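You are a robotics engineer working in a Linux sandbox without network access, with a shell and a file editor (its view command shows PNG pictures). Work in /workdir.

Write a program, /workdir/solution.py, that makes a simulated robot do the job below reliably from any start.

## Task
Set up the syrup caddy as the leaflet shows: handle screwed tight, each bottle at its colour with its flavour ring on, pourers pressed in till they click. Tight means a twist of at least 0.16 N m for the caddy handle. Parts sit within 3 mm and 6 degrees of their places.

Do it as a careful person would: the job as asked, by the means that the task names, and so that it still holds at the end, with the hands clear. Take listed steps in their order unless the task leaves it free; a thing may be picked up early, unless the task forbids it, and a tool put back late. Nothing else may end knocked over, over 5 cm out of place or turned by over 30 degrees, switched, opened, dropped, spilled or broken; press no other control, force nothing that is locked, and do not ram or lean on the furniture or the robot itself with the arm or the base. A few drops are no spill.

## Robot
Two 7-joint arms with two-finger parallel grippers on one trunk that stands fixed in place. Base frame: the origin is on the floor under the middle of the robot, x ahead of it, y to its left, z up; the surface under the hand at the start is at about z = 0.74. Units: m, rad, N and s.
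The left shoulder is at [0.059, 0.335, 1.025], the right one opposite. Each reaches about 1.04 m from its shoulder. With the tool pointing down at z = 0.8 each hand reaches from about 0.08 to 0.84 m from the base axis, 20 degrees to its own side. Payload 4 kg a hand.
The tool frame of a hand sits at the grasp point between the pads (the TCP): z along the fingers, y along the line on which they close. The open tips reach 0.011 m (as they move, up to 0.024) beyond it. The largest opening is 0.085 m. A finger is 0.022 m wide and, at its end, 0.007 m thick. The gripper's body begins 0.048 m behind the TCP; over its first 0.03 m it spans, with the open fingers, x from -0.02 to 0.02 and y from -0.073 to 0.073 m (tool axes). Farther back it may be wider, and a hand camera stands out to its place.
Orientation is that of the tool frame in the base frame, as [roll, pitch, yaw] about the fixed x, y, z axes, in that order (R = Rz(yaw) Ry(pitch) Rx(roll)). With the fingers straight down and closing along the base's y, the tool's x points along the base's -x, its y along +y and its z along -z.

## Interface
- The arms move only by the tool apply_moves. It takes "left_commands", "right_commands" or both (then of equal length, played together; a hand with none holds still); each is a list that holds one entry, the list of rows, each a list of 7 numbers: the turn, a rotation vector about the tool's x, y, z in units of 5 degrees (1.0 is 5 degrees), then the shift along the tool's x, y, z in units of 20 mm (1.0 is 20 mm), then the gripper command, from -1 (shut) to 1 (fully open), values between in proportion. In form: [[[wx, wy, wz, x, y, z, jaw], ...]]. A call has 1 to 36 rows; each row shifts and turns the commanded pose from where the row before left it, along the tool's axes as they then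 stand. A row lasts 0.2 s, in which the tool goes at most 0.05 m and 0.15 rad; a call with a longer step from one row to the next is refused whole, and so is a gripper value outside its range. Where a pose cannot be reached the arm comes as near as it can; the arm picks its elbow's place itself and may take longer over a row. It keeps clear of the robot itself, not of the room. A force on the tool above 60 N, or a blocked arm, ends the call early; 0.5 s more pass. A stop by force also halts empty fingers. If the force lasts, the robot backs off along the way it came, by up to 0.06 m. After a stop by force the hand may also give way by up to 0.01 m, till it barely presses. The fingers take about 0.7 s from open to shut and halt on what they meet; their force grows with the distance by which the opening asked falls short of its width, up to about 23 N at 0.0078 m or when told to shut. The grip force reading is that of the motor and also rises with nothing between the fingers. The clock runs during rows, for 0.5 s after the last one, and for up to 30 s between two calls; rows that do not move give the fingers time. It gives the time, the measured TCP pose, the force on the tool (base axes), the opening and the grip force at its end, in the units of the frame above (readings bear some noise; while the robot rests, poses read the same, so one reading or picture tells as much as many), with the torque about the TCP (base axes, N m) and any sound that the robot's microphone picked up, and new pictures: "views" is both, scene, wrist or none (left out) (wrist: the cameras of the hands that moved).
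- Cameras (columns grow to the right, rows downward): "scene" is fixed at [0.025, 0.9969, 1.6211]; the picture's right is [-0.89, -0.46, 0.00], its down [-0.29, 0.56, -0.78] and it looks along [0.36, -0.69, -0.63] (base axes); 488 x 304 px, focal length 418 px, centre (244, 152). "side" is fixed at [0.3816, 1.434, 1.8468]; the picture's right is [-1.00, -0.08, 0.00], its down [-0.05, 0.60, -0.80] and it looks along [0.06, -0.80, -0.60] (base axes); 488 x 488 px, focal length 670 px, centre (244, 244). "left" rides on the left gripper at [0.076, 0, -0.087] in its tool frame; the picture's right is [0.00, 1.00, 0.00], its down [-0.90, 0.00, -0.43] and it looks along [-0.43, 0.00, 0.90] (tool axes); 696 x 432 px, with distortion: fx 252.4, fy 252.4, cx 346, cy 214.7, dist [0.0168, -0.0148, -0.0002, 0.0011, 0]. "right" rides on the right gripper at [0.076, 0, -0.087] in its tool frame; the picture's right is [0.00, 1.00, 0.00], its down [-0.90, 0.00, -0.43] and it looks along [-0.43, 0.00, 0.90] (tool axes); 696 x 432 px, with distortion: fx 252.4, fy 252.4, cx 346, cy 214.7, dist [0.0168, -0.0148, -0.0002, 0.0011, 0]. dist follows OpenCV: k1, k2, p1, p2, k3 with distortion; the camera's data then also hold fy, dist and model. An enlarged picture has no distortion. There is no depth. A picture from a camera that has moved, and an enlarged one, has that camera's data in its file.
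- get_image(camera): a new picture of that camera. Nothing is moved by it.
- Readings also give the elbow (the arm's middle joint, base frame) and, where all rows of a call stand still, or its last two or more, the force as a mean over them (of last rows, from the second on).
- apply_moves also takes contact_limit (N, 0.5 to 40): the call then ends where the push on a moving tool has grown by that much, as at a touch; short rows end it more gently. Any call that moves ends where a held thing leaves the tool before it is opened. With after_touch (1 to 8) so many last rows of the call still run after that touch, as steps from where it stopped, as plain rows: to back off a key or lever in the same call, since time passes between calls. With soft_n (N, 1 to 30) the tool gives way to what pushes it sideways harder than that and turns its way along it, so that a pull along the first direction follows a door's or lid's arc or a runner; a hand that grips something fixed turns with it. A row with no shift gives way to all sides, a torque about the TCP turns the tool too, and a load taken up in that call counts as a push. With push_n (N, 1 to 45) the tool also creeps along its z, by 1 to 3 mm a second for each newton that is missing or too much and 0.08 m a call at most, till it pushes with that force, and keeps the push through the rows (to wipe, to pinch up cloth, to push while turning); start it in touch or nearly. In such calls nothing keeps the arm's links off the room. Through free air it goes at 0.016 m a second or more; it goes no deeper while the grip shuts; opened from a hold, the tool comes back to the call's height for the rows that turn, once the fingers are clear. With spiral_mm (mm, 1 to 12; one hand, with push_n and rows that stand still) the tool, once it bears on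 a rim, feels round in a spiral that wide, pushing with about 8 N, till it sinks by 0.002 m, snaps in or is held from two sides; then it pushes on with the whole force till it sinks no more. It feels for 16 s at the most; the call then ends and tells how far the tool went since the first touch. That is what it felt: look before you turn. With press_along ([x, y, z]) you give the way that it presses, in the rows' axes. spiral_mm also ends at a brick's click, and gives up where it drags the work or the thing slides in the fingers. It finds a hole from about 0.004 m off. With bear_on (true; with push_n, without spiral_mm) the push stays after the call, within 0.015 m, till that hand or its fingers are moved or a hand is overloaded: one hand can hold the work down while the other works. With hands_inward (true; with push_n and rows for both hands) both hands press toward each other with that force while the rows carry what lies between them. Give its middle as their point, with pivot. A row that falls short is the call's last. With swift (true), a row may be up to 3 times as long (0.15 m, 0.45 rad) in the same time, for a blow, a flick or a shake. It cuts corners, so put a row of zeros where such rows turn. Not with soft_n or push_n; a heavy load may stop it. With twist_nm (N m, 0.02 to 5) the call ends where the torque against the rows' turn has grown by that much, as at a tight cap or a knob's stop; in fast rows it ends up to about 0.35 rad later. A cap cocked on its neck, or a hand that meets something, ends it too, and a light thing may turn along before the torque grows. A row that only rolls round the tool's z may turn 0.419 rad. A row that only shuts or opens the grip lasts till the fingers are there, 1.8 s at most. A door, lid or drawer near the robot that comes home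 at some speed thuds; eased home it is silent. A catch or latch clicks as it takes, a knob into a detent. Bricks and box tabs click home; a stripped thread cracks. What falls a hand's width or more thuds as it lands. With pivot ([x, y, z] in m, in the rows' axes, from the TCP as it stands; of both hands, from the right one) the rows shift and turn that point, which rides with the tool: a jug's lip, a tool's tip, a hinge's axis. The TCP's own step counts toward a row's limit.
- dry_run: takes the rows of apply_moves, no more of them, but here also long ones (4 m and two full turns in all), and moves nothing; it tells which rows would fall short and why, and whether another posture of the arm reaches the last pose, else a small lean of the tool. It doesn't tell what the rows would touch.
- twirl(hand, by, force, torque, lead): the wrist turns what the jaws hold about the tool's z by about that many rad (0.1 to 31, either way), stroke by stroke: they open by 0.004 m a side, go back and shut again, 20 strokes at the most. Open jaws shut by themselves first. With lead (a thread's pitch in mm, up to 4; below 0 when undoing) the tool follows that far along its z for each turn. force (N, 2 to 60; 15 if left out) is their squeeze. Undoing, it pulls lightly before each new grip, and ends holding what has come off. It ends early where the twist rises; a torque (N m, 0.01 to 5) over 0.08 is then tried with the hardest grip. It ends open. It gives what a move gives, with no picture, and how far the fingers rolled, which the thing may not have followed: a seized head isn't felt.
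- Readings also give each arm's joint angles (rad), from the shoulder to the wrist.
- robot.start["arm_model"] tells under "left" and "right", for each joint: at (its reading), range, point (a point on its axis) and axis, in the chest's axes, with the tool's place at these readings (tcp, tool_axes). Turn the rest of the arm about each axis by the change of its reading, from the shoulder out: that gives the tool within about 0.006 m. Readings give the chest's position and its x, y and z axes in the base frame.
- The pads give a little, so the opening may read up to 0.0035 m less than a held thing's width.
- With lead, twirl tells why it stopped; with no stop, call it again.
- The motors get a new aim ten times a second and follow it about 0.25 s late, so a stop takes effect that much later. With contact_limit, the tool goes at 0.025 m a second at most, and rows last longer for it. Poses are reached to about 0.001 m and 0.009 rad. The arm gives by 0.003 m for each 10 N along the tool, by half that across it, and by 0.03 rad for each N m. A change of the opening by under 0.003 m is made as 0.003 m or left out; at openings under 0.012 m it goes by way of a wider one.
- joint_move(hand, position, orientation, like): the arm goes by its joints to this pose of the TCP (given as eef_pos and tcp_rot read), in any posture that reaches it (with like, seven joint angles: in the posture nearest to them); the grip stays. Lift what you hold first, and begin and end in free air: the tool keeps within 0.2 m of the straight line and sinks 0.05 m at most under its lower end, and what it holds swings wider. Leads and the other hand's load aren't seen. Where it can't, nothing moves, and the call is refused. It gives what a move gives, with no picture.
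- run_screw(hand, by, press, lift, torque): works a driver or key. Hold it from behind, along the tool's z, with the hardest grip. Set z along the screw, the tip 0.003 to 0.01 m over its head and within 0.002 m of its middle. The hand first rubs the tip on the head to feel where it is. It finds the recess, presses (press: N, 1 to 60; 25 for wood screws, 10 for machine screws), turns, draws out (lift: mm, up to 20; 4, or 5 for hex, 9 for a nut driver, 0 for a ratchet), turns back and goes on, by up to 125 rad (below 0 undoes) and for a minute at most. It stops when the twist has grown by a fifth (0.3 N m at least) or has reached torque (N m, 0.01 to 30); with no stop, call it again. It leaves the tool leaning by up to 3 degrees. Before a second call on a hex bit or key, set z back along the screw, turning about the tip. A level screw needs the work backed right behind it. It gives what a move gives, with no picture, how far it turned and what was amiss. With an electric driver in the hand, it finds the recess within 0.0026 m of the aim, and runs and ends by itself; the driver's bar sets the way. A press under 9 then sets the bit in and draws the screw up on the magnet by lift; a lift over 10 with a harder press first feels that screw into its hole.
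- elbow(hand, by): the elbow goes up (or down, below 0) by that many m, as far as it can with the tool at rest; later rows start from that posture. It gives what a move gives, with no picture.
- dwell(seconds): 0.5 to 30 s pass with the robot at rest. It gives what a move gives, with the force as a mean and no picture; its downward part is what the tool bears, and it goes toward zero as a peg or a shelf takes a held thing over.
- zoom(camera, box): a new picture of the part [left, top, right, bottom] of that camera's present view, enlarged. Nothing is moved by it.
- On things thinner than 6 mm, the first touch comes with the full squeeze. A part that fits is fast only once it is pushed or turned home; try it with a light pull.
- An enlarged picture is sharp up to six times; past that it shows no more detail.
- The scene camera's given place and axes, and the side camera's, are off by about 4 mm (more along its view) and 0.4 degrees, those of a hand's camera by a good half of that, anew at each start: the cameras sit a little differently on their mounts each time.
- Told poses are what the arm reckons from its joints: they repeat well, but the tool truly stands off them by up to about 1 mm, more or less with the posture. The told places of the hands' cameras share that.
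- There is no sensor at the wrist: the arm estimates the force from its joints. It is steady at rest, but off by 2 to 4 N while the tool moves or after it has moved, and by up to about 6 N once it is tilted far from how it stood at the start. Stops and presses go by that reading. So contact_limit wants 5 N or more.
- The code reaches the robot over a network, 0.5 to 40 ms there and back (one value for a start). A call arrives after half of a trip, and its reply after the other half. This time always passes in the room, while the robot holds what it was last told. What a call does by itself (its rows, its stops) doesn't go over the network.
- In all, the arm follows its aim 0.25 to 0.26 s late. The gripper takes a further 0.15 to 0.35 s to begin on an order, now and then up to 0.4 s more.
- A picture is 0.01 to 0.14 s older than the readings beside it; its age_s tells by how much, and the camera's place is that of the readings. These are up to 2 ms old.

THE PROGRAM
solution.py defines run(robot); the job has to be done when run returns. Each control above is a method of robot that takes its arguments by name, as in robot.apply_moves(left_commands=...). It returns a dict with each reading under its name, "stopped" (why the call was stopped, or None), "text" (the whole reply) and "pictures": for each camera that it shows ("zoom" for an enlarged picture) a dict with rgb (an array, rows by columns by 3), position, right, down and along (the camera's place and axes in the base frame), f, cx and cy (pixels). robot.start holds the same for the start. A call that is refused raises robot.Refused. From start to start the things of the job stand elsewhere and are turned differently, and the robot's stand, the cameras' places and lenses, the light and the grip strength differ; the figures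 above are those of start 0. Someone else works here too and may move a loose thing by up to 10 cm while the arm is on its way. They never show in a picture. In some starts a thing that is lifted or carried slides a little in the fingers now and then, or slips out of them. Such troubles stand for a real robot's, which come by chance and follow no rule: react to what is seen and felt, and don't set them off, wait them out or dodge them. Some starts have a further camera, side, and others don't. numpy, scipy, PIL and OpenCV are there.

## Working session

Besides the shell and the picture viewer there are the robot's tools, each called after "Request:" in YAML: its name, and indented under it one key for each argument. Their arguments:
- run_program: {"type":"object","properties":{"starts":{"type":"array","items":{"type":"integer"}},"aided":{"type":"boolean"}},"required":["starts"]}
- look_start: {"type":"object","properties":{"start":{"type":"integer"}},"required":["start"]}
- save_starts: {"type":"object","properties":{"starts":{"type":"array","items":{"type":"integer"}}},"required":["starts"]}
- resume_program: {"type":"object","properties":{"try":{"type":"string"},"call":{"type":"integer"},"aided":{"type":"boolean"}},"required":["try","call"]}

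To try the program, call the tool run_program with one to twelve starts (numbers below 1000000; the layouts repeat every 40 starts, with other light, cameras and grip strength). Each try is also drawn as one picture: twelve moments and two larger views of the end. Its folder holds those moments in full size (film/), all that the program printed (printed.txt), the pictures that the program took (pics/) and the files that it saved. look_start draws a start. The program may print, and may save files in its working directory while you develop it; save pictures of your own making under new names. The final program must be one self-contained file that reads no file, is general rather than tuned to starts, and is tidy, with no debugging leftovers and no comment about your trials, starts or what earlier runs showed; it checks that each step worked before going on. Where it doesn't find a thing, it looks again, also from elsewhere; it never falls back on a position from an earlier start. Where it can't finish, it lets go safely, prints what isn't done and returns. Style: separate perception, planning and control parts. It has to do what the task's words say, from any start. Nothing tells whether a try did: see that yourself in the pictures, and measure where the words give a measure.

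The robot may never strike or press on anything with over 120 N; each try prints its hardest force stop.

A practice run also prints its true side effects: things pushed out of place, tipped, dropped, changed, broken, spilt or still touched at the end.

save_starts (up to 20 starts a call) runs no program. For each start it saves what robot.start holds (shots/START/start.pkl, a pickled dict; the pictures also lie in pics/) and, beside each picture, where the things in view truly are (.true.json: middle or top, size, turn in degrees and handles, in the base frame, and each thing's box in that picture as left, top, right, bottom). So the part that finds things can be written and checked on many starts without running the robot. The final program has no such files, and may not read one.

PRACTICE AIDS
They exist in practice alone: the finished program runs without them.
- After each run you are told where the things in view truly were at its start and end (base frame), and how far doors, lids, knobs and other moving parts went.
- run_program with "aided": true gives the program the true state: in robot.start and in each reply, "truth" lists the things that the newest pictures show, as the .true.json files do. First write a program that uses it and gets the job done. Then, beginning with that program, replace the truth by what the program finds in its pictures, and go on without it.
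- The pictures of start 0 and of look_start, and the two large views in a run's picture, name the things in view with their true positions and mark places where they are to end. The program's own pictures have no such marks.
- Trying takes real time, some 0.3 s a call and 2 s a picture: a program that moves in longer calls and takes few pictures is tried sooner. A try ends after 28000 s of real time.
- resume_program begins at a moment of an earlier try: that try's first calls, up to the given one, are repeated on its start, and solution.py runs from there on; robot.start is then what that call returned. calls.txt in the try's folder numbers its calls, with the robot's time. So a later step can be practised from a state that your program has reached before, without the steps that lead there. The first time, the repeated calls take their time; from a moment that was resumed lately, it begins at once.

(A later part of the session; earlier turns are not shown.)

```bash
cd /workdir; cat dev/trace.py dev/pv.py dev/lib1.py tmp/show.py tmp/t9.py tmp/truth.py; ls tmp shots
```

```text
# ---------------------------------------------------------------- development tracing
import time as _time, pickle as _pickle, traceback as _tb, os as _os
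np.set_printoptions(precision=4, suppress=True, linewidth=220)
_LOG = open('log.txt', 'w'); _S = dict(t=0.0, n=0, truth=[], depth=0, views=[], cpu=_time.process_time())
def log(*a): print('%6.1f #%-3d' % (_S['t'], _S['n']), ' ' * _S['depth'], *a, file=_LOG, flush=True)
_H = {'handle': 0.08, 'bottle': 0.058, 'ring': 0.0075, 'pourer': 0.036}
def _tname(m):
    return {'handle': 'caddy handle', 'bottle': m.tone + ' syrup bottle', 'ring': m.tone + ' flavour ring', 'pourer': 'pourer', 'caddy': 'syrup caddy'}.get(m.kind)
def desc(th):
    if th is None: return 'None'
    m = th.model; c = place(th.pose, np.array([0, 0, _H[m.kind]]) if m.kind in _H else np.array([-0.007, 0, 0.022]) * (m.kind == 'caddy'))
    s = '%s/%s m%.2f %s t%.0f h%.0f' % (m.kind, m.tone[:3], th.match, c.round(4), np.degrees(tilt_of(th.pose)), np.degrees(heading_of(th.pose[:3, 0] if tilt_of(th.pose) < 0.2 else th.pose[:3, 2])))
    tt = [t for t in _S['truth'] if t['name'] == _tname(m)]
    if tt:
        t = min(tt, key=lambda t: np.linalg.norm(c - t['centre'])); s += ' ERR%s t%d y%d' % (((c - t['centre']) * 1e3).round(1), t['tilt'], t['yaw'] + 90)
    return s
class _Proxy:
    def __init__(s, r): s.r, s.start, s.Refused = r, r.start, r.Refused
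    def __getattr__(s, k):
        def f(**kw):
            try: rep = getattr(s.r, k)(**kw)
            except s.r.Refused as e: log('REFUSED', k, kw if k != 'apply_moves' else '', e); raise
            _S['n'] += 1; _S['t'] = rep.get('time', _S['t'])
            if rep.get('truth'): _S['truth'] = rep['truth']
            if k != 'zoom':
                h = kw.get('hand') or ('left' if 'left_commands' in kw else 'right')
                extra = [l for l in rep['text'].split('\n') if not l.startswith(('left_', 'right_', 'time:', 'chest', 'left joints', 'right joints', 'stops so far', 'hardest'))]
                opts = {a: b for a, b in kw.items() if a in ('contact_limit', 'push_n', 'spiral_mm', 'twist_nm', 'torque')}
                if extra or opts or VERBOSE:
                    log('.', k[:5], h[0], opts or '', np.array(rep[h + '_eef_pos']), 'F', rep[h + '_contact_force'], 'Tz', rep[h + '_torque'][2], 'w', rep[h + '_grip_width'], ' | '.join(e.split('; the commanded')[0].replace('the force on the tool changed by as much as was asked', 'touch') for e in extra))
                if k == 'joint_move' and np.abs(np.array(rep[h + '_joint angles']) - kw['like']).max() > 0.1: log('POSTURE', np.array(rep[h + '_joint angles']) - kw['like'])
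            return rep
        return f
VERBOSE = False
def _wrap(owner, name, before=None, after=None):
    g = globals() if owner is None else None
    f = g[name] if g else getattr(owner, name)
    def w(*a, **k):
        t = _time.process_time()
        if before: log('>', name, before(*a, **k)); _S['depth'] += 1
        try: r = f(*a, **k)
        except Trouble as e:
            if not getattr(e, 'told', 0): log('!! TROUBLE in', name, e); e.told = 1
            raise
        finally: _S['depth'] -= bool(before)
        if after:
            o = after(r, *a, **k)
            if o is not None: log('=', name, o, '(%.1fs)' % (_time.process_time() - t) if _time.process_time() - t > 1 else '')
        return r
    if g: g[name] = w
    else: setattr(owner, name, w)
def _visit(v):
    if not v: return 'NONE'
    return '%s h%.3f at %s lean %.0f cam%+.1f out %s' % (v.side, v.grip.height, v.pose[:3, 3].round(3), 180 - np.degrees(tilt_of(v.pose)), v.pose[2, 0], (v.outer[:3, 3] - v.pose[:3, 3]).round(3))
def _keep(tag, views, things, around=None):
    """Save the views with their fits for offline work."""
    _os.makedirs('fits', exist_ok=True); rec = dict(tag=tag, truth=_S['truth'], around=around and around.fields, things=[(t.model.kind, t.model.tone, t.pose, t.match) for t in things], views=[v._rec for v in views])
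    _pickle.dump(rec, open('fits/%03d_%s.pkl' % (_S['n'], tag), 'wb'))
_vinit = View.__init__
def _vi(self, picture, gain, mount=np.eye(4), hand=None):
    _vinit(self, picture, gain, mount, hand)
    p = {k: v for k, v in picture.items() if k != 'rgb'}; p['jpg'] = cv2.imencode('.jpg', picture['rgb'], [1, 96])[1]
    self._rec = (p, gain, mount, hand and hand.fields)
View.__init__ = _vi
_wrap(Job, '_advance', lambda s, k, f: '=================== %s %s' % (k, f))
_wrap(Job, '_screw_tight', lambda s: ''); _wrap(Job, '_finish_pourer', lambda s, n, a: '%s %.1f' % (n, np.degrees(a))); _wrap(Job, 'make_safe', lambda s: '')
_wrap(Scout, 'take_stock', lambda *a: '', lambda r, s, v: '\n    '.join([str(s.scene.flavours)] + [n + ' ' + desc(t) for n, t in s.scene.things.items()]))
_wrap(Scout, '_survey', lambda s: '', lambda r, s: (_keep('survey', r, []), len(r))[1]); _wrap(Scout, 'look_round', lambda s, p: p)
_wrap(Scout, '_leads', None, lambda r, s, n, *a: n + ' ' + ' ; '.join('%.2f %s t%.0f' % (t.match, t.middle.round(3), np.degrees(tilt_of(t.pose))) for t in r))
_wrap(Scout, 'inspect', None, lambda r, s, n: n + ' ' + desc(s.scene.things.get(n)))
_wrap(None, 'followed', None, lambda r, t, v, a: (_keep('followed', v, [t, r], a), desc(r) + ' d%s' % ((r.middle - t.middle) * 1e3).round(1))[1] if len(v) < 3 else None)
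_wrap(None, 'find_at', None, lambda r, m, v, s, a, reach=0: desc(r) if reach else None)
_wrap(None, 'fit_held', None, lambda r, m, i, tool, v, a: (_keep('held', [v], [Thing(m, tool @ i), Thing(m, tool @ r[0], r[1]), Thing(PADS, tool)], a), desc(Thing(m, tool @ r[0], r[1])) + ' d%s %.1fdeg' % (((r[0] - i)[:3, 3] * 1e3).round(1), np.degrees(gap(i, r[0])[1])))[1])
_wrap(Planner, 'transfer', None, lambda r, s, n, k: (_visit(r[0]) + ' -> %s %s' % (r[1].host, r[1].pose[:3, 3].round(3))) if r else 'NONE')
_wrap(Planner, 'placing', None, lambda r, *a: _visit(r)); _wrap(Planner, 'twisting', None, lambda r, *a: _visit(r[0]) + ' by %.0f' % np.degrees(r[1]) if r else 'NONE')
_wrap(Space, 'route', None, lambda r, *a: 'NONE' if r is None else None if len(r) == 1 else '%d legs' % len(r))
_wrap(Handler, 'pick', lambda s, n, v: n); _wrap(Handler, 'put', lambda s, h, f: ''); _wrap(Handler, 'set_down', lambda s, h: ''); _wrap(Handler, '_lower', None, lambda r, *a: '%.1f mm' % (r * 1e3)); _wrap(Handler, 'press', None, lambda r, *a: r)
_wrap(Hand, 'travel'); _wrap(Hand, 'slide'); _wrap(Hand, 'calibrate', None, lambda r, s: (s.mount[:3, 3] * 1e3).round(1))
_run = run
def run(robot):
    try: _run(_Proxy(robot))
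    except Exception: log(_tb.format_exc()); raise
    finally: log('END cpu %.0f' % (_time.process_time() - _S['cpu']))
import glob,pickle,sys,time
sys.path.insert(0,'/workdir/tmp')
for _f in sorted(glob.glob('/workdir/src/*.py')): exec(compile(open(_f).read(),_f,'exec'))
from mont import mont
from truth import truth
np.set_printoptions(precision=4,suppress=True,linewidth=200)
STARTS=[42,48,49,51,53,58,64,68,69,72,73,74]
def recs(s): return pickle.load(open(f'/workdir/runs/012_start{s}/recs.pkl','rb'))
def tcp(r,h=None):
    h=h or r['hand']; return frame(r['state'][h+'_eef_pos'],Rotation.from_euler('xyz',r['state'][h+'_tcp_rot']).as_matrix())
def draw(view,things,around=None,img=None,k=1):
    if img is None:
        img=cv2.cvtColor(np.clip(view.colour*(255/FULL_SCALE),0,255).astype(np.uint8),cv2.COLOR_RGB2BGR)
        if k!=1: img=cv2.resize(img,None,fx=k,fy=k,interpolation=cv2.INTER_CUBIC)
    for m,T in things:
        p=Probes(m,T,view,around)
        if not len(p.points): continue
        _,px,n=p.normals(T)
        for q,nn,s,l,w in zip(px,n,p.sign,p.roles,p.weight):
            c=(0,0,255) if l==2 else (255,0,255) if l else (0,255,0) if s else (255,255,0) if w>0.5 else (255,120,0)
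            cv2.circle(img,tuple((((q+0.5)*k-0.5)*8).round().astype(int).tolist()),8,c,-1,cv2.LINE_AA,3)
    return img
def setup(R):
    gain={h:np.median([white_balance(r['rgb']) for r in R if r['hand']==h and r['name'] in('start','survey')],0) for h in('left','right')}
    mount={r['hand']:camera_mount(View(r,gain[r['hand']]),tcp(r)) for r in R if r['name']=='fingers'}
    return lambda r:View(r,gain[r['hand']],mount[r['hand']],Solid.union(gripper_blocks(r['state'][r['hand']+'_grip_width'])).at(tcp(r)))
def tru(R):
    out={}
    for r in R:
        for t in r['truth'] or []: out.setdefault((t['name'],tuple(np.round(t['centre'],2))),t)
    return list(out.values())

MODELS={('handle','brown'):HANDLE,('pourer','black'):POURER,('caddy','label'):CADDY,('pads','black'):PADS,('leaflet','white'):LEAFLET,('board','wood'):POURER_BOARD,**{('bottle',f):BOTTLES[f] for f in FLAVOURS},**{('ring',f):RINGS[f] for f in FLAVOURS}}
def load(f):
    r=pickle.load(open(f,'rb')); V=[]
    for p,gain,mount,hand in r['views']:
        p=dict(p); p['rgb']=cv2.imdecode(p['jpg'],1); V.append(View(p,gain,mount,hand and Solid(*hand)))
    return V,[Thing(MODELS[k,t],p,m) for k,t,p,m in r['things']],r['around'] and Solid(*r['around']),r['truth']
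import pickle, time
LOG=open('log.txt','w')
def log(*a): print(*a,file=LOG,flush=True)
np.set_printoptions(precision=4,suppress=True,linewidth=200)
CAMP=np.array([0.076,0,-0.087]); CAMZ=np.array([-.4289,0,.9033])
class Bot:
    def __init__(s,robot):
        s.r=robot; s.last=robot.start; s.jaw={'left':1.,'right':1.}; s.recs=[]
        st=robot.start if 'arm_model' in robot.start else pickle.load(open('/workdir/shots/17/start.pkl','rb')); ch=frame(st['chest position'],np.array(st['chest axes']).T)
        s.arm={h:Arm(st['arm_model'][h],ch) for h in('left','right')}
    def pose(s,h): return frame(s.last[h+'_eef_pos'],Rotation.from_euler('xyz',s.last[h+'_tcp_rot']).as_matrix())
    def q(s,h): return np.array(s.last[h+'_joint angles'])
    def show(s,h,tag=''):
        L=s.last
        extra=[l for l in L['text'].split('\n') if not l.startswith(('left_','right_','time:','chest','left joints','right joints'))]
        log(tag,'t=%.1f'%L['time'],L[h+'_eef_pos'],L[h+'_tcp_rot'],'F',L[h+'_contact_force'],'T',L[h+'_torque'],'w',L[h+'_grip_width'],L[h+'_grip_force'],extra)
    def ik(s,h,T,sw=0):
        sws=rad(np.array([-30,-20,-10,0,10,20,30]*2))
        q,e=s.arm[h].solve(np.array([T]*14),sws,np.arange(14)>6)
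        el=s.arm[h].forward(q)[1][:,3]
        c=np.abs(q-s.q(h)).max(1)+0.3*np.abs(q-s.q(h)).sum(1)+100*(s.arm[h].room(q)<0.15)+100*(e>1e-3)+100*(el[:,1]<-0.43)
        return q[c.argmin()] if c.min()<100 else None
    def go(s,h,T,sw=0,quiet=False):
        q=s.ik(h,T,sw)
        if q is None: log('noik',h,T[:3,3]); return False
        t=s.last['time']; q0=s.q(h)
        try: s.last=s.r.joint_move(hand=h,position=[float(v) for v in T[:3,3]],orientation=[float(v) for v in Rotation.from_matrix(T[:3,:3]).as_euler('xyz')],like=[float(v) for v in q])
        except s.r.Refused as e: log('refused',h,T[:3,3],e); return False
        if not quiet: log('go',h,'dt %.1f'%(s.last['time']-t),'dq %.2f'%np.abs(q-q0).max(),'qerr',s.q(h)-q,'err %.4f %.4f'%gap(s.pose(h),T),s.last['stopped'])
        return True
    def rows(s,h,T,step=0.04,trn=0.12):
        A=s.pose(h); w=turn_vector(A[:3,:3].T@T[:3,:3]); d=T[:3,3]-A[:3,3]
        n=max(1,int(np.ceil(max(np.linalg.norm(d)/step,np.linalg.norm(w)/trn))))
        return [[float(v) for v in list(w/n/rad(5))+list((A[:3,:3]@turn(w*i/n)).T@d/n/0.02)+[s.jaw[h]]] for i in range(n)]
    def play(s,h,rows,**kw):
        for i in range(0,len(rows),36):
            s.last=s.r.apply_moves(**{h+'_commands':[rows[i:i+36]]},**kw)
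            if s.last['stopped']: break
        return s.last
    def move(s,h,T,step=0.04,trn=0.12,**kw): return s.play(h,s.rows(h,T,step,trn),**kw)
    def fine(s,h,T,**kw):
        s.move(h,T,**kw)
        for i in range(2):
            if gap(s.pose(h),T)[0]>0.0004: s.move(h,T)
    def rel(s,h,d,**kw): return s.move(h,shifted(s.pose(h),np.array(d)),**kw)
    def grip(s,h,w):
        s.jaw[h]=max(-1,min(1,w/0.0425-1)); return s.play(h,[[0,0,0,0,0,0,s.jaw[h]]])
    def pic(s,cam,name,box=None):
        r=s.r.get_image(camera=cam) if box is None else s.r.zoom(camera=cam,box=box)
        p=dict(r['pictures'][cam if box is None else 'zoom']); p.update(name=name,hand=cam,truth=r.get('truth'),state={k:v for k,v in s.last.items() if k not in('pictures','truth','text','arm_model')})
        s.recs.append(p); return p
    def zoomat(s,cam,P,half,name):
        T=s.pose(cam)@frame(CAMP,np.array([[0,1,0],[-.9033,0,-.4289],[-.4289,0,.9033]]).T)
        v=place(inverse(T),np.array(P)); u=346+252.4*v[0]/v[2]; w=214.7+252.4*v[1]/v[2]; hp=max(36,half*252.4/v[2])
        hp=min(hp,215); u=np.clip(u,hp*1.61,696-hp*1.61); w=np.clip(w,hp,432-hp)
        return s.pic(cam,name,[int(u-hp*1.61),int(w-hp),int(u+hp*1.61),int(w+hp)])
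    def save(s): pickle.dump(s.recs,open('recs.pkl','wb'))
def tool(p,lean=0,az=0,roll=0):
    return frame(p,about(Z,rad(az))@about(Y,-rad(lean))@DOWN@about(Z,rad(roll)))
def lookpose(P,dist,tilt,az):
    T=tool([0,0,0],tilt-25.4,az); return shifted(T,np.array(P)-T[:3,:3]@(CAMZ*dist+CAMP))

def tr(b,n): return [(t['centre'],t['yaw'],t['tilt']) for t in b.r.get_image(camera='scene').get('truth',[]) if t['name']==n]
exec(open('/workdir/dev/pv.py').read())
run=sys.argv[1]; ims=[]; lab=[]
for n in sys.argv[3:]:
    raw=n.endswith('r'); n=n.rstrip('r')
    fs=sorted(glob.glob(f'/workdir/runs/{run}/fits/{int(n):03d}_*.pkl')); L=[load(f) for f in fs]
    for i,v in enumerate(L[0][0]):
        img=draw(v,[])
        for V,T,A,_ in L if not raw else []:
            if T: img=draw(v,[(T[1].model,T[1].pose)],A,img)
        ims.append(img); lab.append(n)
c=int(sys.argv[2]); mont(ims,'/workdir/tmp/m.png',c,696 if c<3 else 520,labels=lab)
exec(open('/workdir/dev/pv.py').read())
FIX=pickle.load(open('tmp/fix.pkl','rb')); P=pickle.load(open('tmp/parts.pkl','rb'))
st=pickle.load(open('/workdir/shots/17/start.pkl','rb')); ch=frame(st['chest position'],np.array(st['chest axes']).T)
def vs(v): return 'NONE' if not v else '%s lean %.0f cam%+.1f out %s'%(v.side[0],180-np.degrees(tilt_of(v.pose)),v.pose[2,0],(v.outer[:3,3]-v.pose[:3,3]).round(2))
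for s in map(int,sys.argv[1:]):
    sc=Scene(); sc.furnish(Thing(CADDY,FIX[s][0]))
    for (n,(m,_)),p in zip(FIXTURES.items(),FIX[s][1:]): sc.things[n]=Thing(m,p)
    k=0
    for n,p in P[s]:
        if n=='pourer': k+=1; n='pourer %d'%k
        else: n=n.replace('caddy ','').replace('syrup ','').replace('flavour ','')
        sc.things[n]=Thing(PARTS[n],p)
    pl=Planner({h:Arm(st['arm_model'][h],ch) for h in SIDES},sc); print(s,sc.origin,pl.homes)
    order=[FLAVOURS[c] for c in (1,2,0,3)]
    for kind,i in [('handle',0)]+[(k,i) for k in('bottle','ring','pourer') for i in range(4)]:
        f=order[i]; n='handle' if kind=='handle' else 'pourer %d'%(i+1) if kind=='pourer' else f+' '+kind
        for _ in range(3):
            th=sc.things[n]; t=time.time(); so=sc.socket(kind,f); plan=pl.transfer(n,[so])
            for lying in (True,) if kind in('handle','pourer') else (False,True):
                plan=plan or pl.transfer(n,pl.free_spots(n,th.middle,lying))
            if not plan: print(n,'NO PLAN',th.middle,np.degrees(tilt_of(th.pose)),'%.1fs'%(time.time()-t)); sc.things[n]=Thing(th.model,so.pose); break
            v,so=plan; t1=time.time()-t
            r0=pl.space(v.side).route(pl.homes[v.side],v.joints,v.grip.open_shape,pl.homes[v.side])
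            del sc.things[n]; ld=Load(n,th.model,v.grip,inverse(v.pose)@th.pose); v2=pl.placing(v.side,ld,so,v.joints)
            sh=laden_hand(v.grip.width,th.model,ld.in_hand); sp=pl.space(v.side); inner=shifted(v.pose,v.rise*Z)
            c=sp.corridor(inner,pl.arms[v.side].follow(v.joints[None],inner[None])[0][0],sh)
            r=v2 and sp.route(c[1],v2.joints,sh,pl.homes[v.side],ld.in_hand if kind=='bottle' else None)
            new=Thing(th.model,v2.pose@ld.in_hand if v2 else so.pose); sc.things[n]=new
            o='%-13s t%.0f %s -> %s %s legs %s %s %.1f %.1fs'%(n,np.degrees(tilt_of(th.pose)),vs(v),so.host or so.pose[:3,3].round(2),vs(v2),r0 is not None and len(r0),r is not None and len(r),t1,time.time()-t)
            if kind in('pourer','handle') and so.host:
                a=-heading_of(new.pose[:3,0])*(kind=='pourer')
                if abs(a)>0.05 or kind=='handle': t=time.time(); tw=pl.twisting(n,a); o+=' twist %.0f: %s %.1fs'%(np.degrees(a),tw and (vs(tw[0]),round(np.degrees(tw[1]))),time.time()-t)
            print(o)
            if so.host: break
import json,glob,pickle
def truth(s):
    out={}
    res=[]
    for f in sorted(glob.glob(f'/workdir/shots/{s}/pics/*.true.json')):
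        for t in json.load(open(f))['things']:
            k=(t['name'],tuple(t['centre']) if 'centre' in t else None)
            if k not in out:
                out[k]=t
    return sorted(out.values(),key=lambda t:t['name'])
if __name__=='__main__':
    for s in range(40):
        d=pickle.load(open(f'/workdir/shots/{s}/start.pkl','rb'))
        print('==',s,list(d['pictures']),d['left_eef_pos'],d['right_eef_pos'],d['chest position'])
        for t in truth(s):
            print('   %-22s'%t['name'],t['centre'],t['size'],t['yaw'],t['tilt'],t['foot_top_z'],{k:v for k,v in t.items() if k not in('name','centre','size','yaw','tilt','foot_top_z','box')} or '')
shots:
0
1
10
11
12
13
14
15
16
17
18
19
2
20
21
22
23
24
25
26
27
28
29
3
30
31
32
33
34
35
36
37
38
39
4
5
6
7
8
9

tmp:
a.png
a.txt
b.png
b.txt
col.py
dims.py
fix.pkl
kin.py
m.png
m0.png
m1.png
m2.png
m3.png
mb.png
meas.py
meas2.py
mont.py
mp.png
p.txt
parts.pkl
recm.py
rect.py
room.py
s0.png
s0b.png
show.py
stat.py
t1.py
t10.py
t2.py
t3.py
t4.py
t5.py
t6.py
t7.py
t8.py
t9.py
truth.py
truth.txt
```

View /workdir/start0/pics/000_side.png

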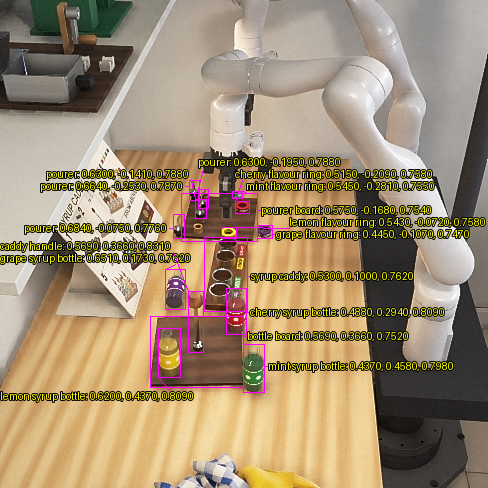

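```bash
cd /workdir; ls runs/013_start19 | head; wc runs/013_start19/log.txt; grep -n "=================== " runs/013_start19/log.txt | cut -c1-90 | head -70; cat tmp/truth.txt | sed -n 1,22p
```

```text
calls.txt
film
film.png
fits
log.txt
pics
printed.txt
solution.py
  1600  26381 156278 runs/013_start19/log.txt
64: 199.8 #58   > _advance =================== handle None
99: 271.3 #94   > _advance =================== handle None
170: 439.0 #161  > _advance =================== handle None
215: 517.2 #208  > _advance =================== handle None
265: 636.8 #261  > _advance =================== handle None
324: 772.2 #321  > _advance =================== handle None
381: 863.6 #373  > _advance =================== handle None
425: 932.0 #417  > _advance =================== handle None
461: 990.0 #456  > _advance =================== handle None
493:1062.6 #494  > _advance =================== handle None
567:1241.4 #568  > _advance =================== handle None
611:1317.5 #613  > _advance =================== handle None
669:1395.6 #674  > _advance =================== bottle mint
692:1447.7 #699  > _advance =================== bottle mint
696:1463.5 #704  > _advance =================== bottle lemon
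719:1536.6 #729  > _advance =================== bottle lemon
723:1553.7 #734  > _advance =================== bottle grape
748:1629.1 #762  > _advance =================== bottle grape
752:1644.5 #767  > _advance =================== bottle cherry
777:1713.7 #794  > _advance =================== bottle cherry
781:1722.1 #799  > _advance =================== ring mint
811:1789.0 #832  > _advance =================== ring mint
840:1854.5 #863  > _advance =================== ring mint
843:1871.2 #867  > _advance =================== ring lemon
873:1937.1 #898  > _advance =================== ring lemon
876:1953.1 #902  > _advance =================== ring grape
905:2012.7 #932  > _advance =================== ring grape
909:2028.9 #936  > _advance =================== ring cherry
939:2103.5 #967  > _advance =================== ring cherry
968:2164.8 #998  > _advance =================== ring cherry
971:2182.1 #1002  > _advance =================== pourer mint
1018:2317.8 #1053  > _advance =================== pourer mint
1029:2364.3 #1070  > _advance =================== pourer mint
1033:2382.3 #1075  > _advance =================== pourer lemon
1080:2481.3 #1122  > _advance =================== pourer lemon
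1112:2547.4 #1153  > _advance =================== pourer lemon
1151:2616.6 #1188  > _advance =================== pourer lemon
1211:2766.3 #1248  > _advance =================== pourer lemon
1262:2885.7 #1300  > _advance =================== pourer lemon
1299:2988.0 #1335  > _advance =================== pourer grape
1357:3142.5 #1398  > _advance =================== pourer grape
1406:3268.4 #1448  > _advance =================== pourer grape
1454:3411.4 #1500  > _advance =================== pourer grape
1501:3561.6 #1551  > _advance =================== pourer grape
1535:3653.4 #1587  > _advance =================== pourer grape
1546:3695.6 #1604  > _advance =================== pourer grape
1551:3709.6 #1609  > _advance =================== pourer cherry
1581:3796.0 #1644  > _advance =================== pourer cherry
1594:3828.1 #1664  > _advance =================== pourer cherry
== 0 ['scene', 'right', 'left', 'side'] [0.5149, 0.1735, 1.0215] [0.5003, -0.2124, 1.0566] [0.0001, -0.0001, 1.0249]
   bottle board           [0.569, 0.366, 0.752] [0.21, 0.2, 0.025] -84.0 0 [0.74, 0.765] 
   caddy handle           [0.569, 0.366, 0.831] [0.032, 0.032, 0.16] -84.0 0 [0.751, 0.911] 
   cherry flavour ring    [0.515, -0.209, 0.758] [0.041, 0.041, 0.015] 96.0 0 [0.751, 0.766] 
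   cherry syrup bottle    [0.488, 0.294, 0.809] [0.044, 0.044, 0.116] 33.0 0 [0.751, 0.867] 
   grape flavour ring     [0.445, -0.107, 0.747] [0.041, 0.041, 0.015] 112.0 0 [0.74, 0.755] 
   grape syrup bottle     [0.651, 0.173, 0.762] [0.044, 0.044, 0.116] 4.0 90 [0.731, 0.793] 
   lemon flavour ring     [0.543, -0.072, 0.758] [0.041, 0.041, 0.015] 86.0 0 [0.751, 0.766] 
   lemon syrup bottle     [0.62, 0.437, 0.809] [0.044, 0.044, 0.116] -84.0 0 [0.751, 0.867] 
   mint flavour ring      [0.545, -0.281, 0.755] [0.041, 0.041, 0.015] 24.0 24 [0.737, 0.773] 
   mint syrup bottle      [0.437, 0.458, 0.798] [0.044, 0.044, 0.116] 122.0 0 [0.74, 0.856] 
   pourer                 [0.684, -0.075, 0.776] [0.03, 0.03, 0.072] -61.0 0 [0.74, 0.812] 
   pourer                 [0.63, -0.141, 0.788] [0.03, 0.03, 0.072] -90.0 0 [0.752, 0.824] 
   pourer                 [0.63, -0.195, 0.788] [0.03, 0.03, 0.072] -90.0 0 [0.752, 0.824] 
   pourer                 [0.664, -0.253, 0.787] [0.03, 0.03, 0.072] 171.0 0 [0.751, 0.823] 
   pourer board           [0.575, -0.168, 0.754] [0.21, 0.2, 0.029] -90.0 0 [0.74, 0.769] 
   syrup caddy            [0.53, 0.1, 0.762] [0.252, 0.086, 0.044] -90.0 0 [0.74, 0.784] 
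== 1 ['scene', 'right', 'left', 'side'] [0.4706, 0.2719, 1.0909] [0.4491, -0.0996, 1.0449] [-0.0001, -0.0, 1.0248]
   bottle board           [0.679, 0.423, 0.752] [0.21, 0.2, 0.025] -89.0 0 [0.74, 0.765] 
   caddy handle           [0.679, 0.423, 0.831] [0.032, 0.032, 0.16] -89.0 0 [0.751, 0.911] 
   cherry flavour ring    [0.594, -0.107, 0.758] [0.041, 0.041, 0.015] -173.0 0 [0.751, 0.766] 
   cherry syrup bottle    [0.535, 0.379, 0.798] [0.044, 0.044, 0.116] 116.0 0 [0.74, 0.856] 
```

```bash
cd /workdir; sed -n 64,135p runs/013_start19/log.txt | cut -c1-210
```

```text
 199.8 #58   > _advance =================== handle None
 217.7 #62    = followed handle/bro m0.64 [0.5504 0.3609 0.8324] t0 h-7 ERR[-0.6 -0.1  1.4] t0 y0 d[-1.1  0.1  0.5] 
 217.7 #62    = inspect handle handle/bro m0.64 [0.551  0.361  0.8314] t0 h-7 ERR[0.  0.  0.4] t0 y0 
 217.7 #62    = transfer left h0.143 at [0.551 0.361 0.906] lean 0 cam+0.0 out [0.   0.   0.05] -> caddy [0.536 0.101 0.76 ] 
 217.7 #62    > pick handle
 232.6 #65     . apply l {'contact_limit': 9} [0.5511 0.361  0.9489] F [-0.4, -0.9, 0.6] Tz 0.18 w 0.0432 
 232.6 #66     = followed handle/bro m0.51 [0.5519 0.363  0.8314] t0 h-7 ERR[0.9 2.  0.4] t0 y0 d[0.7 1.9 0. ] 
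 236.2 #68     . apply l {'contact_limit': 7} [0.5512 0.3626 0.9064] F [0.4, -0.1, 1.0] Tz 0.24 w 0.0432 
 237.1 #69     . apply l {'contact_limit': 7} [0.5513 0.3626 0.9066] F [0.2, -0.1, 0.9] Tz 0.23 w 0.0432 
 238.0 #70     . apply l {'contact_limit': 7} [0.5518 0.3635 0.9056] F [0.6, 0.1, 0.2] Tz 0.08 w 0.0432 
 238.8 #71     . apply l {'contact_limit': 7} [0.552  0.3626 0.9067] F [0.4, 0.3, 0.3] Tz -0.02 w 0.0432 
 242.0 #73    > put 
 242.0 #73     = placing left h0.143 at [0.536 0.1   0.915] lean 0 cam+0.0 out [0.    0.    0.054] 
 242.0 #73     = route 2 legs 
 247.2 #76     = fit_held handle/bro m0.47 [0.5362 0.1003 0.8935] t0 h-10 ERR[ 0.2  2.3 -0.5] t0 y-3 d[0.2 0.6 0.3] 0.1deg 
 247.2 #76     = followed caddy/lab m0.77 [0.53  0.102 0.762] t0 h0 ERR[-0.  2.  0.] t0 y0 d[0.6 1.4 0. ] 
 249.5 #77     . apply l {'contact_limit': 9} [0.5366 0.102  0.9414] F [-1.9, -0.8, -1.1] Tz 0.16 w 0.0307 
 249.5 #78     = fit_held handle/bro m0.49 [0.5369 0.1029 0.8662] t0 h-10 ERR[0.9 1.9 0.2] t0 y-3 d[-0.4 -0.6 -0.5] 0.2deg 
 249.5 #78     = followed caddy/lab m0.65 [0.5302 0.1023 0.7621] t0 h0 ERR[0.2 2.3 0.1] t0 y0 d[0.2 0.3 0. ] 
 251.4 #79     . apply l {'contact_limit': 7} [0.5376 0.1013 0.9329] F [-0.8, -1.6, -0.8] Tz 0.14 w 0.0307 
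 252.3 #80     . apply l {'contact_limit': 7} [0.5374 0.1023 0.9318] F [-0.7, -1.0, -0.5] Tz 0.12 w 0.0307 
 253.2 #81     . apply l {'contact_limit': 7} [0.5374 0.101  0.9324] F [-0.5, -1.1, -0.2] Tz 0.07 w 0.0307 
 254.1 #82     . apply l {'contact_limit': 7} [0.5375 0.1023 0.9323] F [-0.1, -1.6, -0.7] Tz 0.1 w 0.0307 
 256.9 #83     . apply l {'contact_limit': 7} [0.5369 0.1017 0.9199] F [-1.3, -1.0, 0.8] Tz 0.0 w 0.0307 stopped in row 10 (left hand): touch
 258.4 #84     . apply l {'contact_limit': 7} [0.537  0.1017 0.9199] F [-1.7, -1.2, 1.0] Tz 0.01 w 0.0307 stopped in row 4 (left hand): touch
 258.4 #84     = _lower 4.6 mm 
 260.0 #86     = fit_held handle/bro m0.48 [0.5371 0.1019 0.8663] t1 h-10 ERR[0.1 1.9 0.3] t1 y-3 d[ 0.3 -0.1  0.2] 0.1deg 
 260.0 #86     = followed caddy/lab m0.64 [0.5276 0.1022 0.7621] t0 h-1 ERR[-0.4  2.2  0.1] t0 y-1 d[-2.6 -0.2  0. ] 
 261.7 #87     . apply l {'contact_limit': 7} [0.5351 0.1014 0.9321] F [-0.9, -2.1, -0.1] Tz 0.04 w 0.0307 
 262.6 #88     . apply l {'contact_limit': 7} [0.5342 0.1011 0.9327] F [-1.3, -1.3, -0.3] Tz 0.07 w 0.0307 
 263.5 #89     . apply l {'contact_limit': 7} [0.5348 0.1019 0.9323] F [-0.6, -0.6, -0.5] Tz 0.17 w 0.0307 
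 264.4 #90     . apply l {'contact_limit': 7} [0.5351 0.1011 0.9323] F [-0.8, -1.3, -0.9] Tz 0.2 w 0.0307 
 267.1 #91     . apply l {'contact_limit': 7} [0.5346 0.1014 0.9197] F [-0.4, -0.8, 1.2] Tz 0.12 w 0.0307 stopped in row 10 (left hand): touch
 268.7 #92     . apply l {'contact_limit': 7} [0.5346 0.1014 0.9197] F [-1.1, -0.7, 1.5] Tz 0.16 w 0.0307 stopped in row 5 (left hand): touch
 268.7 #92     = _lower 4.2 mm 
 271.3 #94   > _advance =================== handle None
 288.1 #99    = followed handle/bro m0.69 [0.5333 0.0995 0.8456] t0 h-12 ERR[-0.7 -0.5  1.6] t0 y-3 d[-1.7 -2.4  1.3] 
 288.1 #99    = inspect handle handle/bro m0.69 [0.5333 0.0995 0.8456] t0 h-12 ERR[-0.7 -0.5  1.6] t0 y-3 
 288.1 #99    = transfer left h0.143 at [0.533 0.1   0.92 ] lean 0 cam-0.0 out [0.   0.   0.05] -> caddy [0.535 0.102 0.76 ] 
 288.1 #99    > pick handle
 304.9 #102    . apply l {'contact_limit': 9} [0.5326 0.0997 0.9623] F [-0.6, -0.9, 0.1] Tz 0.12 w 0.0432 
 304.9 #103    = followed handle/bro m0.49 [0.5341 0.1003 0.8456] t0 h-12 ERR[0.1 0.3 1.6] t0 y-3 d[0.7 0.6 0. ] 
 308.8 #105    . apply l {'contact_limit': 7} [0.5334 0.1007 0.9206] F [0.3, -1.5, -0.6] Tz 0.18 w 0.0428 
 312.3 #107   > put 
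 312.3 #107    = placing left h0.143 at [0.535 0.102 0.915] lean 0 cam+0.0 out [0.    0.    0.054] 
 313.4 #109    = fit_held handle/bro m0.46 [0.5412 0.1082 0.8776] t1 h-11 ERR[  7.2   5.2 -15.4] t1 y-2 d[-8.2  0.1 16.4] 0.9deg 
 313.4 #109    = followed caddy/lab m0.80 [0.5262 0.1021 0.7622] t0 h-1 ERR[0.2 0.1 0.2] t0 y-1 d[-1.3 -0.   0.1] 
 314.8 #110    > look_round [0.5332 0.102  0.7402]
 325.5 #115     = followed caddy/lab m0.69 [0.5257 0.1022 0.7616] t0 h-1 ERR[-0.3  0.2 -0.4] t0 y-1 d[-0.5  0.1 -0.6] 
 325.5 #115     = followed board/woo m0.55 [0.5466 0.3595 0.7396] t0 h-0 d[-4.4 -0.9  0.2] 
 325.5 #115     = followed board/woo m0.45 [ 0.564  -0.1755  0.7391] t0 h6 d[ 0.3  1.8 -0.2] 
 325.5 #115    = placing left h0.143 at [0.525 0.095 0.931] lean 1 cam-0.0 out [0.    0.    0.054] 
 333.5 #118    = fit_held handle/bro m0.47 [0.5323 0.1024 0.8932] t0 h-10 ERR[  7.3   6.4 -15.8] t1 y-2 d[-0.4  0.2 -0. ] 0.4deg 
 333.5 #118    = followed caddy/lab m0.66 [0.5262 0.1029 0.7614] t0 h-1 ERR[ 0.2  0.9 -0.6] t0 y-1 d[ 0.6  0.7 -0.2] 
 336.0 #119    . apply l {'contact_limit': 9} [0.5261 0.0957 0.9571] F [-0.3, -0.1, -0.4] Tz 0.16 w 0.0312 
 336.0 #120    = fit_held handle/bro m0.47 [0.5332 0.1024 0.8656] t0 h-10 ERR[  7.2   6.4 -15.4] t0 y-2 d[0.7 0.8 0.1] 0.7deg 
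 336.0 #120    = followed caddy/lab m0.69 [0.5262 0.1027 0.7612] t0 h-1 ERR[ 0.2  0.7 -0.8] t0 y-1 d[-0.1 -0.2 -0.2] 
 337.9 #121    . apply l {'contact_limit': 7} [0.5254 0.0956 0.9475] F [-1.5, -0.2, -1.5] Tz 0.13 w 0.0312 
 339.2 #122    . apply l {'contact_limit': 7} [0.5267 0.0957 0.9478] F [-1.0, -1.7, -1.5] Tz 0.08 w 0.0312 
 340.2 #123    . apply l {'contact_limit': 7} [0.5256 0.0959 0.9474] F [-0.5, -1.5, -1.0] Tz 0.08 w 0.0312 
 341.1 #124    . apply l {'contact_limit': 7} [0.5256 0.0958 0.9479] F [-0.5, -1.5, -1.3] Tz 0.11 w 0.0312 
 343.4 #125    . apply l {'contact_limit': 7} [0.5258 0.0952 0.9404] F [-1.4, -0.3, -0.2] Tz 0.06 w 0.0312 stopped in row 8 (left hand): touch
 345.0 #126    . apply l {'contact_limit': 7} [0.526  0.0951 0.9404] F [-1.3, 0.7, 0.2] Tz 0.1 w 0.0312 stopped in row 4 (left hand): touch
 345.0 #126    = _lower 9.7 mm 
 362.4 #127    . apply l {'push_n': 9, 'spiral_mm': 4} [0.5269 0.0953 0.9399] F [-2.8, -1.1, 8.3] Tz -0.05 w 0.0307 the left tool went since the first touch: [0.0009, 0.0001, -0.0005]
 364.2 #128    . apply l {'contact_limit': 7} [0.5276 0.096  0.94  ] F [0.0, -1.4, 1.1] Tz 0.05 w 0.0307 stopped in row 4 (left hand): touch
 364.2 #128    = _lower 9.3 mm 
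 365.4 #130    = fit_held handle/bro m0.45 [0.5334 0.1027 0.8652] t0 h-9 ERR[  8.4   8.7 -14.8] t2 y-3 d[-0.3  0.6 -0.1] 0.7deg 
 365.4 #130    = followed caddy/lab m0.68 [0.5264 0.1029 0.7612] t0 h-1 ERR[ 0.4  0.9 -0.8] t0 y-1 d[ 0.2  0.2 -0.1] 
 367.4 #131    . apply l {'contact_limit': 7} [0.5259 0.096  0.9476] F [-0.5, -1.5, -0.7] Tz 0.02 w 0.0307 
 368.4 #132    . apply l {'contact_limit': 7} [0.5258 0.0958 0.9475] F [-0.1, -1.0, -1.2] Tz 0.13 w 0.0307 
 369.3 #133    . apply l {'contact_limit': 7} [0.526  0.0952 0.9474] F [-0.2, -0.2, -0.5] Tz -0.01 w 0.0307 
```

```bash
cd /workdir; sed -n 971,1062p runs/013_start19/log.txt | cut -c1-200
```

```text
2182.1 #1002  > _advance =================== pourer mint
2198.1 #1006   = followed pourer/bla m0.49 [ 0.6076 -0.2665  0.789 ] t3 h24 ERR[-1.4 -0.5  2. ] t4 y56 d[0.  0.4 1.3] 
2198.1 #1006   = find_at pourer/bla m0.48 [ 0.6075 -0.2665  0.7891] t3 h1 ERR[-1.5 -0.5  2.1] t4 y56 
2198.1 #1006   = inspect pourer 4 pourer/bla m0.50 [ 0.608  -0.2666  0.7876] t0 h55 ERR[-1.  -0.6  0.6] t4 y56 (1.4s)
2198.1 #1006   = transfer right h0.022 at [ 0.608 -0.267  0.79 ] lean 0 cam-0.0 out [0.    0.    0.075] -> mint bottle [0.539 0.161 0.859] 
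2198.1 #1006   > pick pourer 4
2201.3 #1007    = route 2 legs 
2209.9 #1011    = followed pourer/bla m0.60 [ 0.6113 -0.2648  0.7876] t0 h55 ERR[2.3 1.2 0.6] t4 y56 d[3.4 1.7 0. ] 
2215.5 #1013    . apply r {'contact_limit': 7} [ 0.6114 -0.2644  0.79  ] F [1.5, 1.0, -1.0] Tz 0.08 w 0.0415 
2216.4 #1014    . apply r {'contact_limit': 7} [ 0.6109 -0.2652  0.7901] F [1.2, 0.6, -0.8] Tz 0.0 w 0.0415 
2217.3 #1015    . apply r {'contact_limit': 7} [ 0.6121 -0.2652  0.7889] F [2.2, 1.0, -1.4] Tz 0.05 w 0.0415 
2218.3 #1016    . apply r {'contact_limit': 7} [ 0.6118 -0.2636  0.7906] F [0.8, -0.3, -0.2] Tz -0.17 w 0.0415 
2223.7 #1019   > put 
2223.7 #1019    = placing right h0.022 at [0.539 0.161 0.9  ] lean 0 cam-0.0 out [0.    0.    0.039] 
2223.7 #1019    = route 2 legs 
2231.0 #1022    = fit_held pourer/bla m0.52 [0.5392 0.1616 0.9347] t1 h0 ERR[ 2.2  0.6 -0.3] t2 y3 d[ 0.6 -0.2 -0.4] 1.4deg 
2231.0 #1022    = followed bottle/min m0.24 [0.5421 0.1631 0.8193] t0 h-68 ERR[4.1 0.1 1.3] t0 y197 d[ 2.9  1.9 -0. ] 
2231.0 #1022    > look_round [0.5386 0.1235 0.7403]
2231.0 #1022     = route 2 legs 
2250.1 #1028     = followed caddy/lab m0.66 [0.5316 0.1221 0.7622] t0 h0 ERR[ 0.6 -0.9  0.2] t0 y0 d[-0.1 -1.4 -0.2] 
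2250.1 #1028     = followed board/woo m0.59 [0.5483 0.3569 0.7406] t0 h-0 d[ 1.3 -1.6  0.3] 
2250.1 #1028     = followed board/woo m0.44 [ 0.5626 -0.1786  0.739 ] t0 h6 d[-1.6 -3.6 -0. ] 
2250.1 #1028    = placing right h0.022 at [0.54  0.161 0.899] lean 2 cam-0.0 out [0.    0.    0.039] 
2254.8 #1029    = route 2 legs 
2264.3 #1032    = fit_held pourer/bla m0.51 [0.5388 0.1614 0.9344] t0 h1 ERR[ 1.8  0.4 -0.6] t1 y4 d[-0.2 -0.2 -0.7] 0.5deg 
2264.3 #1032    = followed bottle/min m0.25 [0.5415 0.1634 0.8193] t1 h-68 ERR[3.5 0.4 1.3] t0 y197 d[ 2.3  2.2 -0. ] 
2264.3 #1032    > look_round [0.5385 0.1221 0.7401]
2264.3 #1032     = route 2 legs 
2283.3 #1038     = followed caddy/lab m0.64 [0.5316 0.1222 0.7621] t0 h0 ERR[ 0.6 -0.8  0.1] t0 y0 d[-0.   0.1 -0.1] 
2283.3 #1038     = followed board/woo m0.56 [0.5482 0.3572 0.7408] t0 h-0 d[-0.1  0.3  0.2] 
2283.3 #1038     = followed board/woo m0.42 [ 0.5625 -0.1786  0.739 ] t0 h6 d[-0.1  0.   0. ] 
2283.3 #1038    = placing right h0.022 at [0.54  0.16  0.899] lean 2 cam-0.0 out [0.    0.    0.039] 
2287.6 #1039    = route 2 legs 
2297.0 #1042    = fit_held pourer/bla m0.50 [0.5396 0.1606 0.9337] t0 h1 ERR[ 1.6  0.6 -0.3] t0 y3 d[-0.1  0.2 -0.4] 0.3deg 
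2297.0 #1042    = followed bottle/min m0.34 [0.5395 0.1628 0.8194] t0 h-68 ERR[ 1.5 -0.2  1.4] t0 y197 d[0.3 1.6 0. ] 
2298.8 #1043    . apply r {'contact_limit': 9} [0.5401 0.1627 0.93  ] F [1.3, -1.5, -0.8] Tz 0.1 w 0.03 
2298.8 #1044    = fit_held pourer/bla m0.50 [0.5397 0.1633 0.9262] t1 h0 ERR[ 1.7  0.3 -0.8] t0 y3 d[ 0.5 -0.2  0.5] 0.3deg 
2298.8 #1044    = followed bottle/min m0.33 [0.5398 0.1631 0.8194] t0 h-68 ERR[1.8 0.1 1.4] t0 y197 d[0.3 0.3 0. ] 
2301.1 #1045    . apply r {'contact_limit': 7} [0.5395 0.1623 0.9207] F [1.1, 0.4, -1.0] Tz -0.05 w 0.03 
2302.0 #1046    . apply r {'contact_limit': 7} [0.5411 0.1622 0.9213] F [-0.3, 1.8, -0.1] Tz -0.01 w 0.03 
2302.9 #1047    . apply r {'contact_limit': 7} [0.5395 0.1623 0.9203] F [1.3, -0.6, -0.3] Tz 0.17 w 0.03 
2303.8 #1048    . apply r {'contact_limit': 7} [0.5403 0.1625 0.9205] F [0.8, -1.3, -1.6] Tz 0.07 w 0.03 
2307.6 #1049    . apply r {'contact_limit': 7} [0.5408 0.1628 0.8993] F [-1.1, -0.4, 0.0] Tz -0.03 w 0.03 stopped in row 14 (right hand): touch
2307.6 #1049    = _lower 0.5 mm 
2312.6 #1050   . apply r {'contact_limit': 26} [0.5407 0.163  0.8989] F [-0.8, -2.7, 15.6] Tz 0.01 w 0.03 
2312.6 #1050   = press False 
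2314.8 #1051   . apply r  [0.5406 0.1629 0.8977] F [1.2, -0.1, -1.2] Tz -0.01 w 0.0415 heard: snap
2317.8 #1053  > _advance =================== pourer mint
2335.6 #1058   = followed pourer/bla m0.55 [0.5386 0.1633 0.894 ] t1 h5 ERR[ 0.6  0.3 -1. ] t0 y3 d[-1.9 -0.4 -1.1] 
2335.6 #1058   = find_at pourer/bla m0.55 [0.5387 0.1633 0.8938] t1 h-2 ERR[ 0.7  0.3 -1.2] t0 y3 
2335.6 #1058   = inspect pourer 4 pourer/bla m0.56 [0.5386 0.1633 0.8939] t0 h2 ERR[ 0.6  0.3 -1.1] t0 y3 (1.7s)
2335.6 #1058   > _finish_pourer pourer 4 -2.1
2335.6 #1058    = twisting left h0.022 at [0.538 0.163 0.896] lean 0 cam-0.0 out [ 0.    -0.017  0.066] by -2 
2349.6 #1062    . apply l {'contact_limit': 9} [0.539  0.1633 0.9258] F [-1.0, -0.2, 0.8] Tz 0.15 w 0.0415 
2349.6 #1063    = followed pourer/bla m0.58 [0.5376 0.1652 0.8942] t0 h3 ERR[-0.4  2.2 -0.8] t0 y3 d[-0.9  1.9  0.3] 
2353.2 #1065    . apply l {'contact_limit': 7} [0.5376 0.1651 0.8959] F [-1.7, -1.2, 0.6] Tz 0.05 w 0.0415 
2361.4 #1068    . apply l {'contact_limit': 26} [0.538  0.165  0.8962] F [-2.1, -0.7, 0.4] Tz -0.04 w 0.03 stopped in row 21 (left hand): touch
2361.4 #1068    = press False 
2364.3 #1070  > _advance =================== pourer mint
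2382.3 #1075   = followed pourer/bla m0.53 [0.5376 0.1631 0.8955] t1 h-3 ERR[-0.4  0.1  0.5] t0 y1 d[-0.1 -2.2  1.3] 
2382.3 #1075   = find_at pourer/bla m0.54 [0.5376 0.1631 0.8954] t1 h-2 ERR[-0.4  0.1  0.4] t0 y1 
2382.3 #1075   = inspect pourer 4 pourer/bla m0.56 [0.5375 0.1631 0.8954] t0 h1 ERR[-0.5  0.1  0.4] t0 y1 (1.6s)
2382.3 #1075  > _advance =================== pourer lemon
2400.4 #1079   = followed pourer/bla m0.59 [ 0.6085 -0.092   0.7891] t1 h3 ERR[-0.5 -1.   1.1] t0 y6 d[-1.   0.5  1.1] 
2400.4 #1079   = find_at pourer/bla m0.59 [ 0.6085 -0.0921  0.789 ] t1 h-0 ERR[-0.5 -1.1  1. ] t0 y6 
2400.4 #1079   = inspect pourer 3 pourer/bla m0.60 [ 0.609  -0.0921  0.7878] t0 h5 ERR[-0.  -1.1 -0.2] t0 y6 (1.3s)
2400.4 #1079   = transfer right h0.022 at [ 0.609 -0.092  0.79 ] lean 0 cam-0.0 out [0.    0.    0.075] -> lemon bottle [0.536 0.08  0.859] 
2400.4 #1079   > pick pourer 3
2410.4 #1083    = followed pourer/bla m0.54 [ 0.6102 -0.09    0.7879] t0 h6 ERR[ 1.2  1.  -0.1] t0 y6 d[1.3 2.1 0.1] 
2415.8 #1085    . apply r {'contact_limit': 7} [ 0.6103 -0.0889  0.7896] F [1.8, 0.1, -2.0] Tz 0.1 w 0.0415 
2416.9 #1086    . apply r {'contact_limit': 7} [ 0.6105 -0.0898  0.7904] F [-0.7, 1.3, -0.4] Tz 0.01 w 0.0415 
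2417.9 #1087    . apply r {'contact_limit': 7} [ 0.6106 -0.0897  0.7903] F [-0.7, 0.2, -1.3] Tz -0.04 w 0.0415 
2418.9 #1088    . apply r {'contact_limit': 7} [ 0.6095 -0.0901  0.7891] F [1.0, 0.1, -1.3] Tz 0.11 w 0.0415 
2423.1 #1090   > put 
2423.1 #1090    = placing right h0.022 at [0.536 0.079 0.896] lean 0 cam-0.0 out [0.    0.    0.039] 
2423.1 #1090    = route 2 legs 
2426.5 #1093    = fit_held pourer/bla m0.47 [0.5345 0.0732 0.9424] t7 h-0 ERR[0.5 1.2 5.4] t21 y-5 d[-2.  -0.1 -5.3] 7.6deg 
2426.5 #1093    = followed bottle/lem m0.24 [0.5403 0.0775 0.8191] t0 h-81 ERR[ 1.3 -5.5  1.1] t0 y-74 d[ 4.1 -2.5  0. ] 
2426.5 #1093    > look_round [0.5385 0.1222 0.74  ]
2426.5 #1093     = route 2 legs 
2432.2 #1095     POSTURE [ 0.1098 -0.0038  0.1106  0.0028 -0.0029  0.0003 -0.001 ]
2440.9 #1099     = followed caddy/lab m0.65 [0.5316 0.1222 0.7619] t0 h0 ERR[ 0.6 -0.8 -0.1] t0 y0 d[ 0.  -0.  -0.1] 
2440.9 #1099     = followed board/woo m0.55 [0.5483 0.357  0.741 ] t0 h-0 d[ 0.1 -0.2  0.1] 
2440.9 #1099     = followed board/woo m0.02 [ 0.5597 -0.1743  0.739 ] t0 h5 d[-2.8  4.3 -0. ] 
2440.9 #1099    = placing right h0.022 at [0.538 0.085 0.891] lean 8 cam-0.1 out [0.    0.    0.039] 
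2445.1 #1100    . joint l  [0.3695 0.3801 1.0502] F [-1.8, -0.5, 0.0] Tz 0.17 w 0.042 heard: thud
2445.1 #1100    = route 2 legs 
2450.6 #1103    = fit_held pourer/bla m0.72 [0.5342 0.0701 0.9195] t28 h-104 ERR[-1.8 -5.9 -8.5] t24 y-4 d[8.2 0.2 9.3] 28.3deg 
2450.6 #1103    = followed bottle/lem m0.35 [0.538  0.0733 0.8191] t0 h-81 ERR[-1.  -9.7  1.1] t0 y-74 d[ 1.8 -6.7  0. ] 
2452.6 #1104    . apply r {'contact_limit': 9} [0.5388 0.0864 0.9289] F [0.0, -0.2, -1.3] Tz 0.18 w 0.0293 right hand out of reach, approached as far as the arm can: row 2 (row 2: joint 6 at its end (
2453.6 #1105    . apply r {'contact_limit': 9} [0.5392 0.0864 0.9293] F [1.6, 1.4, -1.7] Tz -0.03 w 0.0293 right hand out of reach, approached as far as the arm can: row 1 (row 1: joint 4, 6 at its en
2454.6 #1106    . apply r {'contact_limit': 9} [0.539  0.0864 0.929 ] F [1.6, 1.3, -1.6] Tz -0.02 w 0.0293 right hand out of reach, approached as far as the arm can: row 1 (row 1: joint 4, 6 at its en
```

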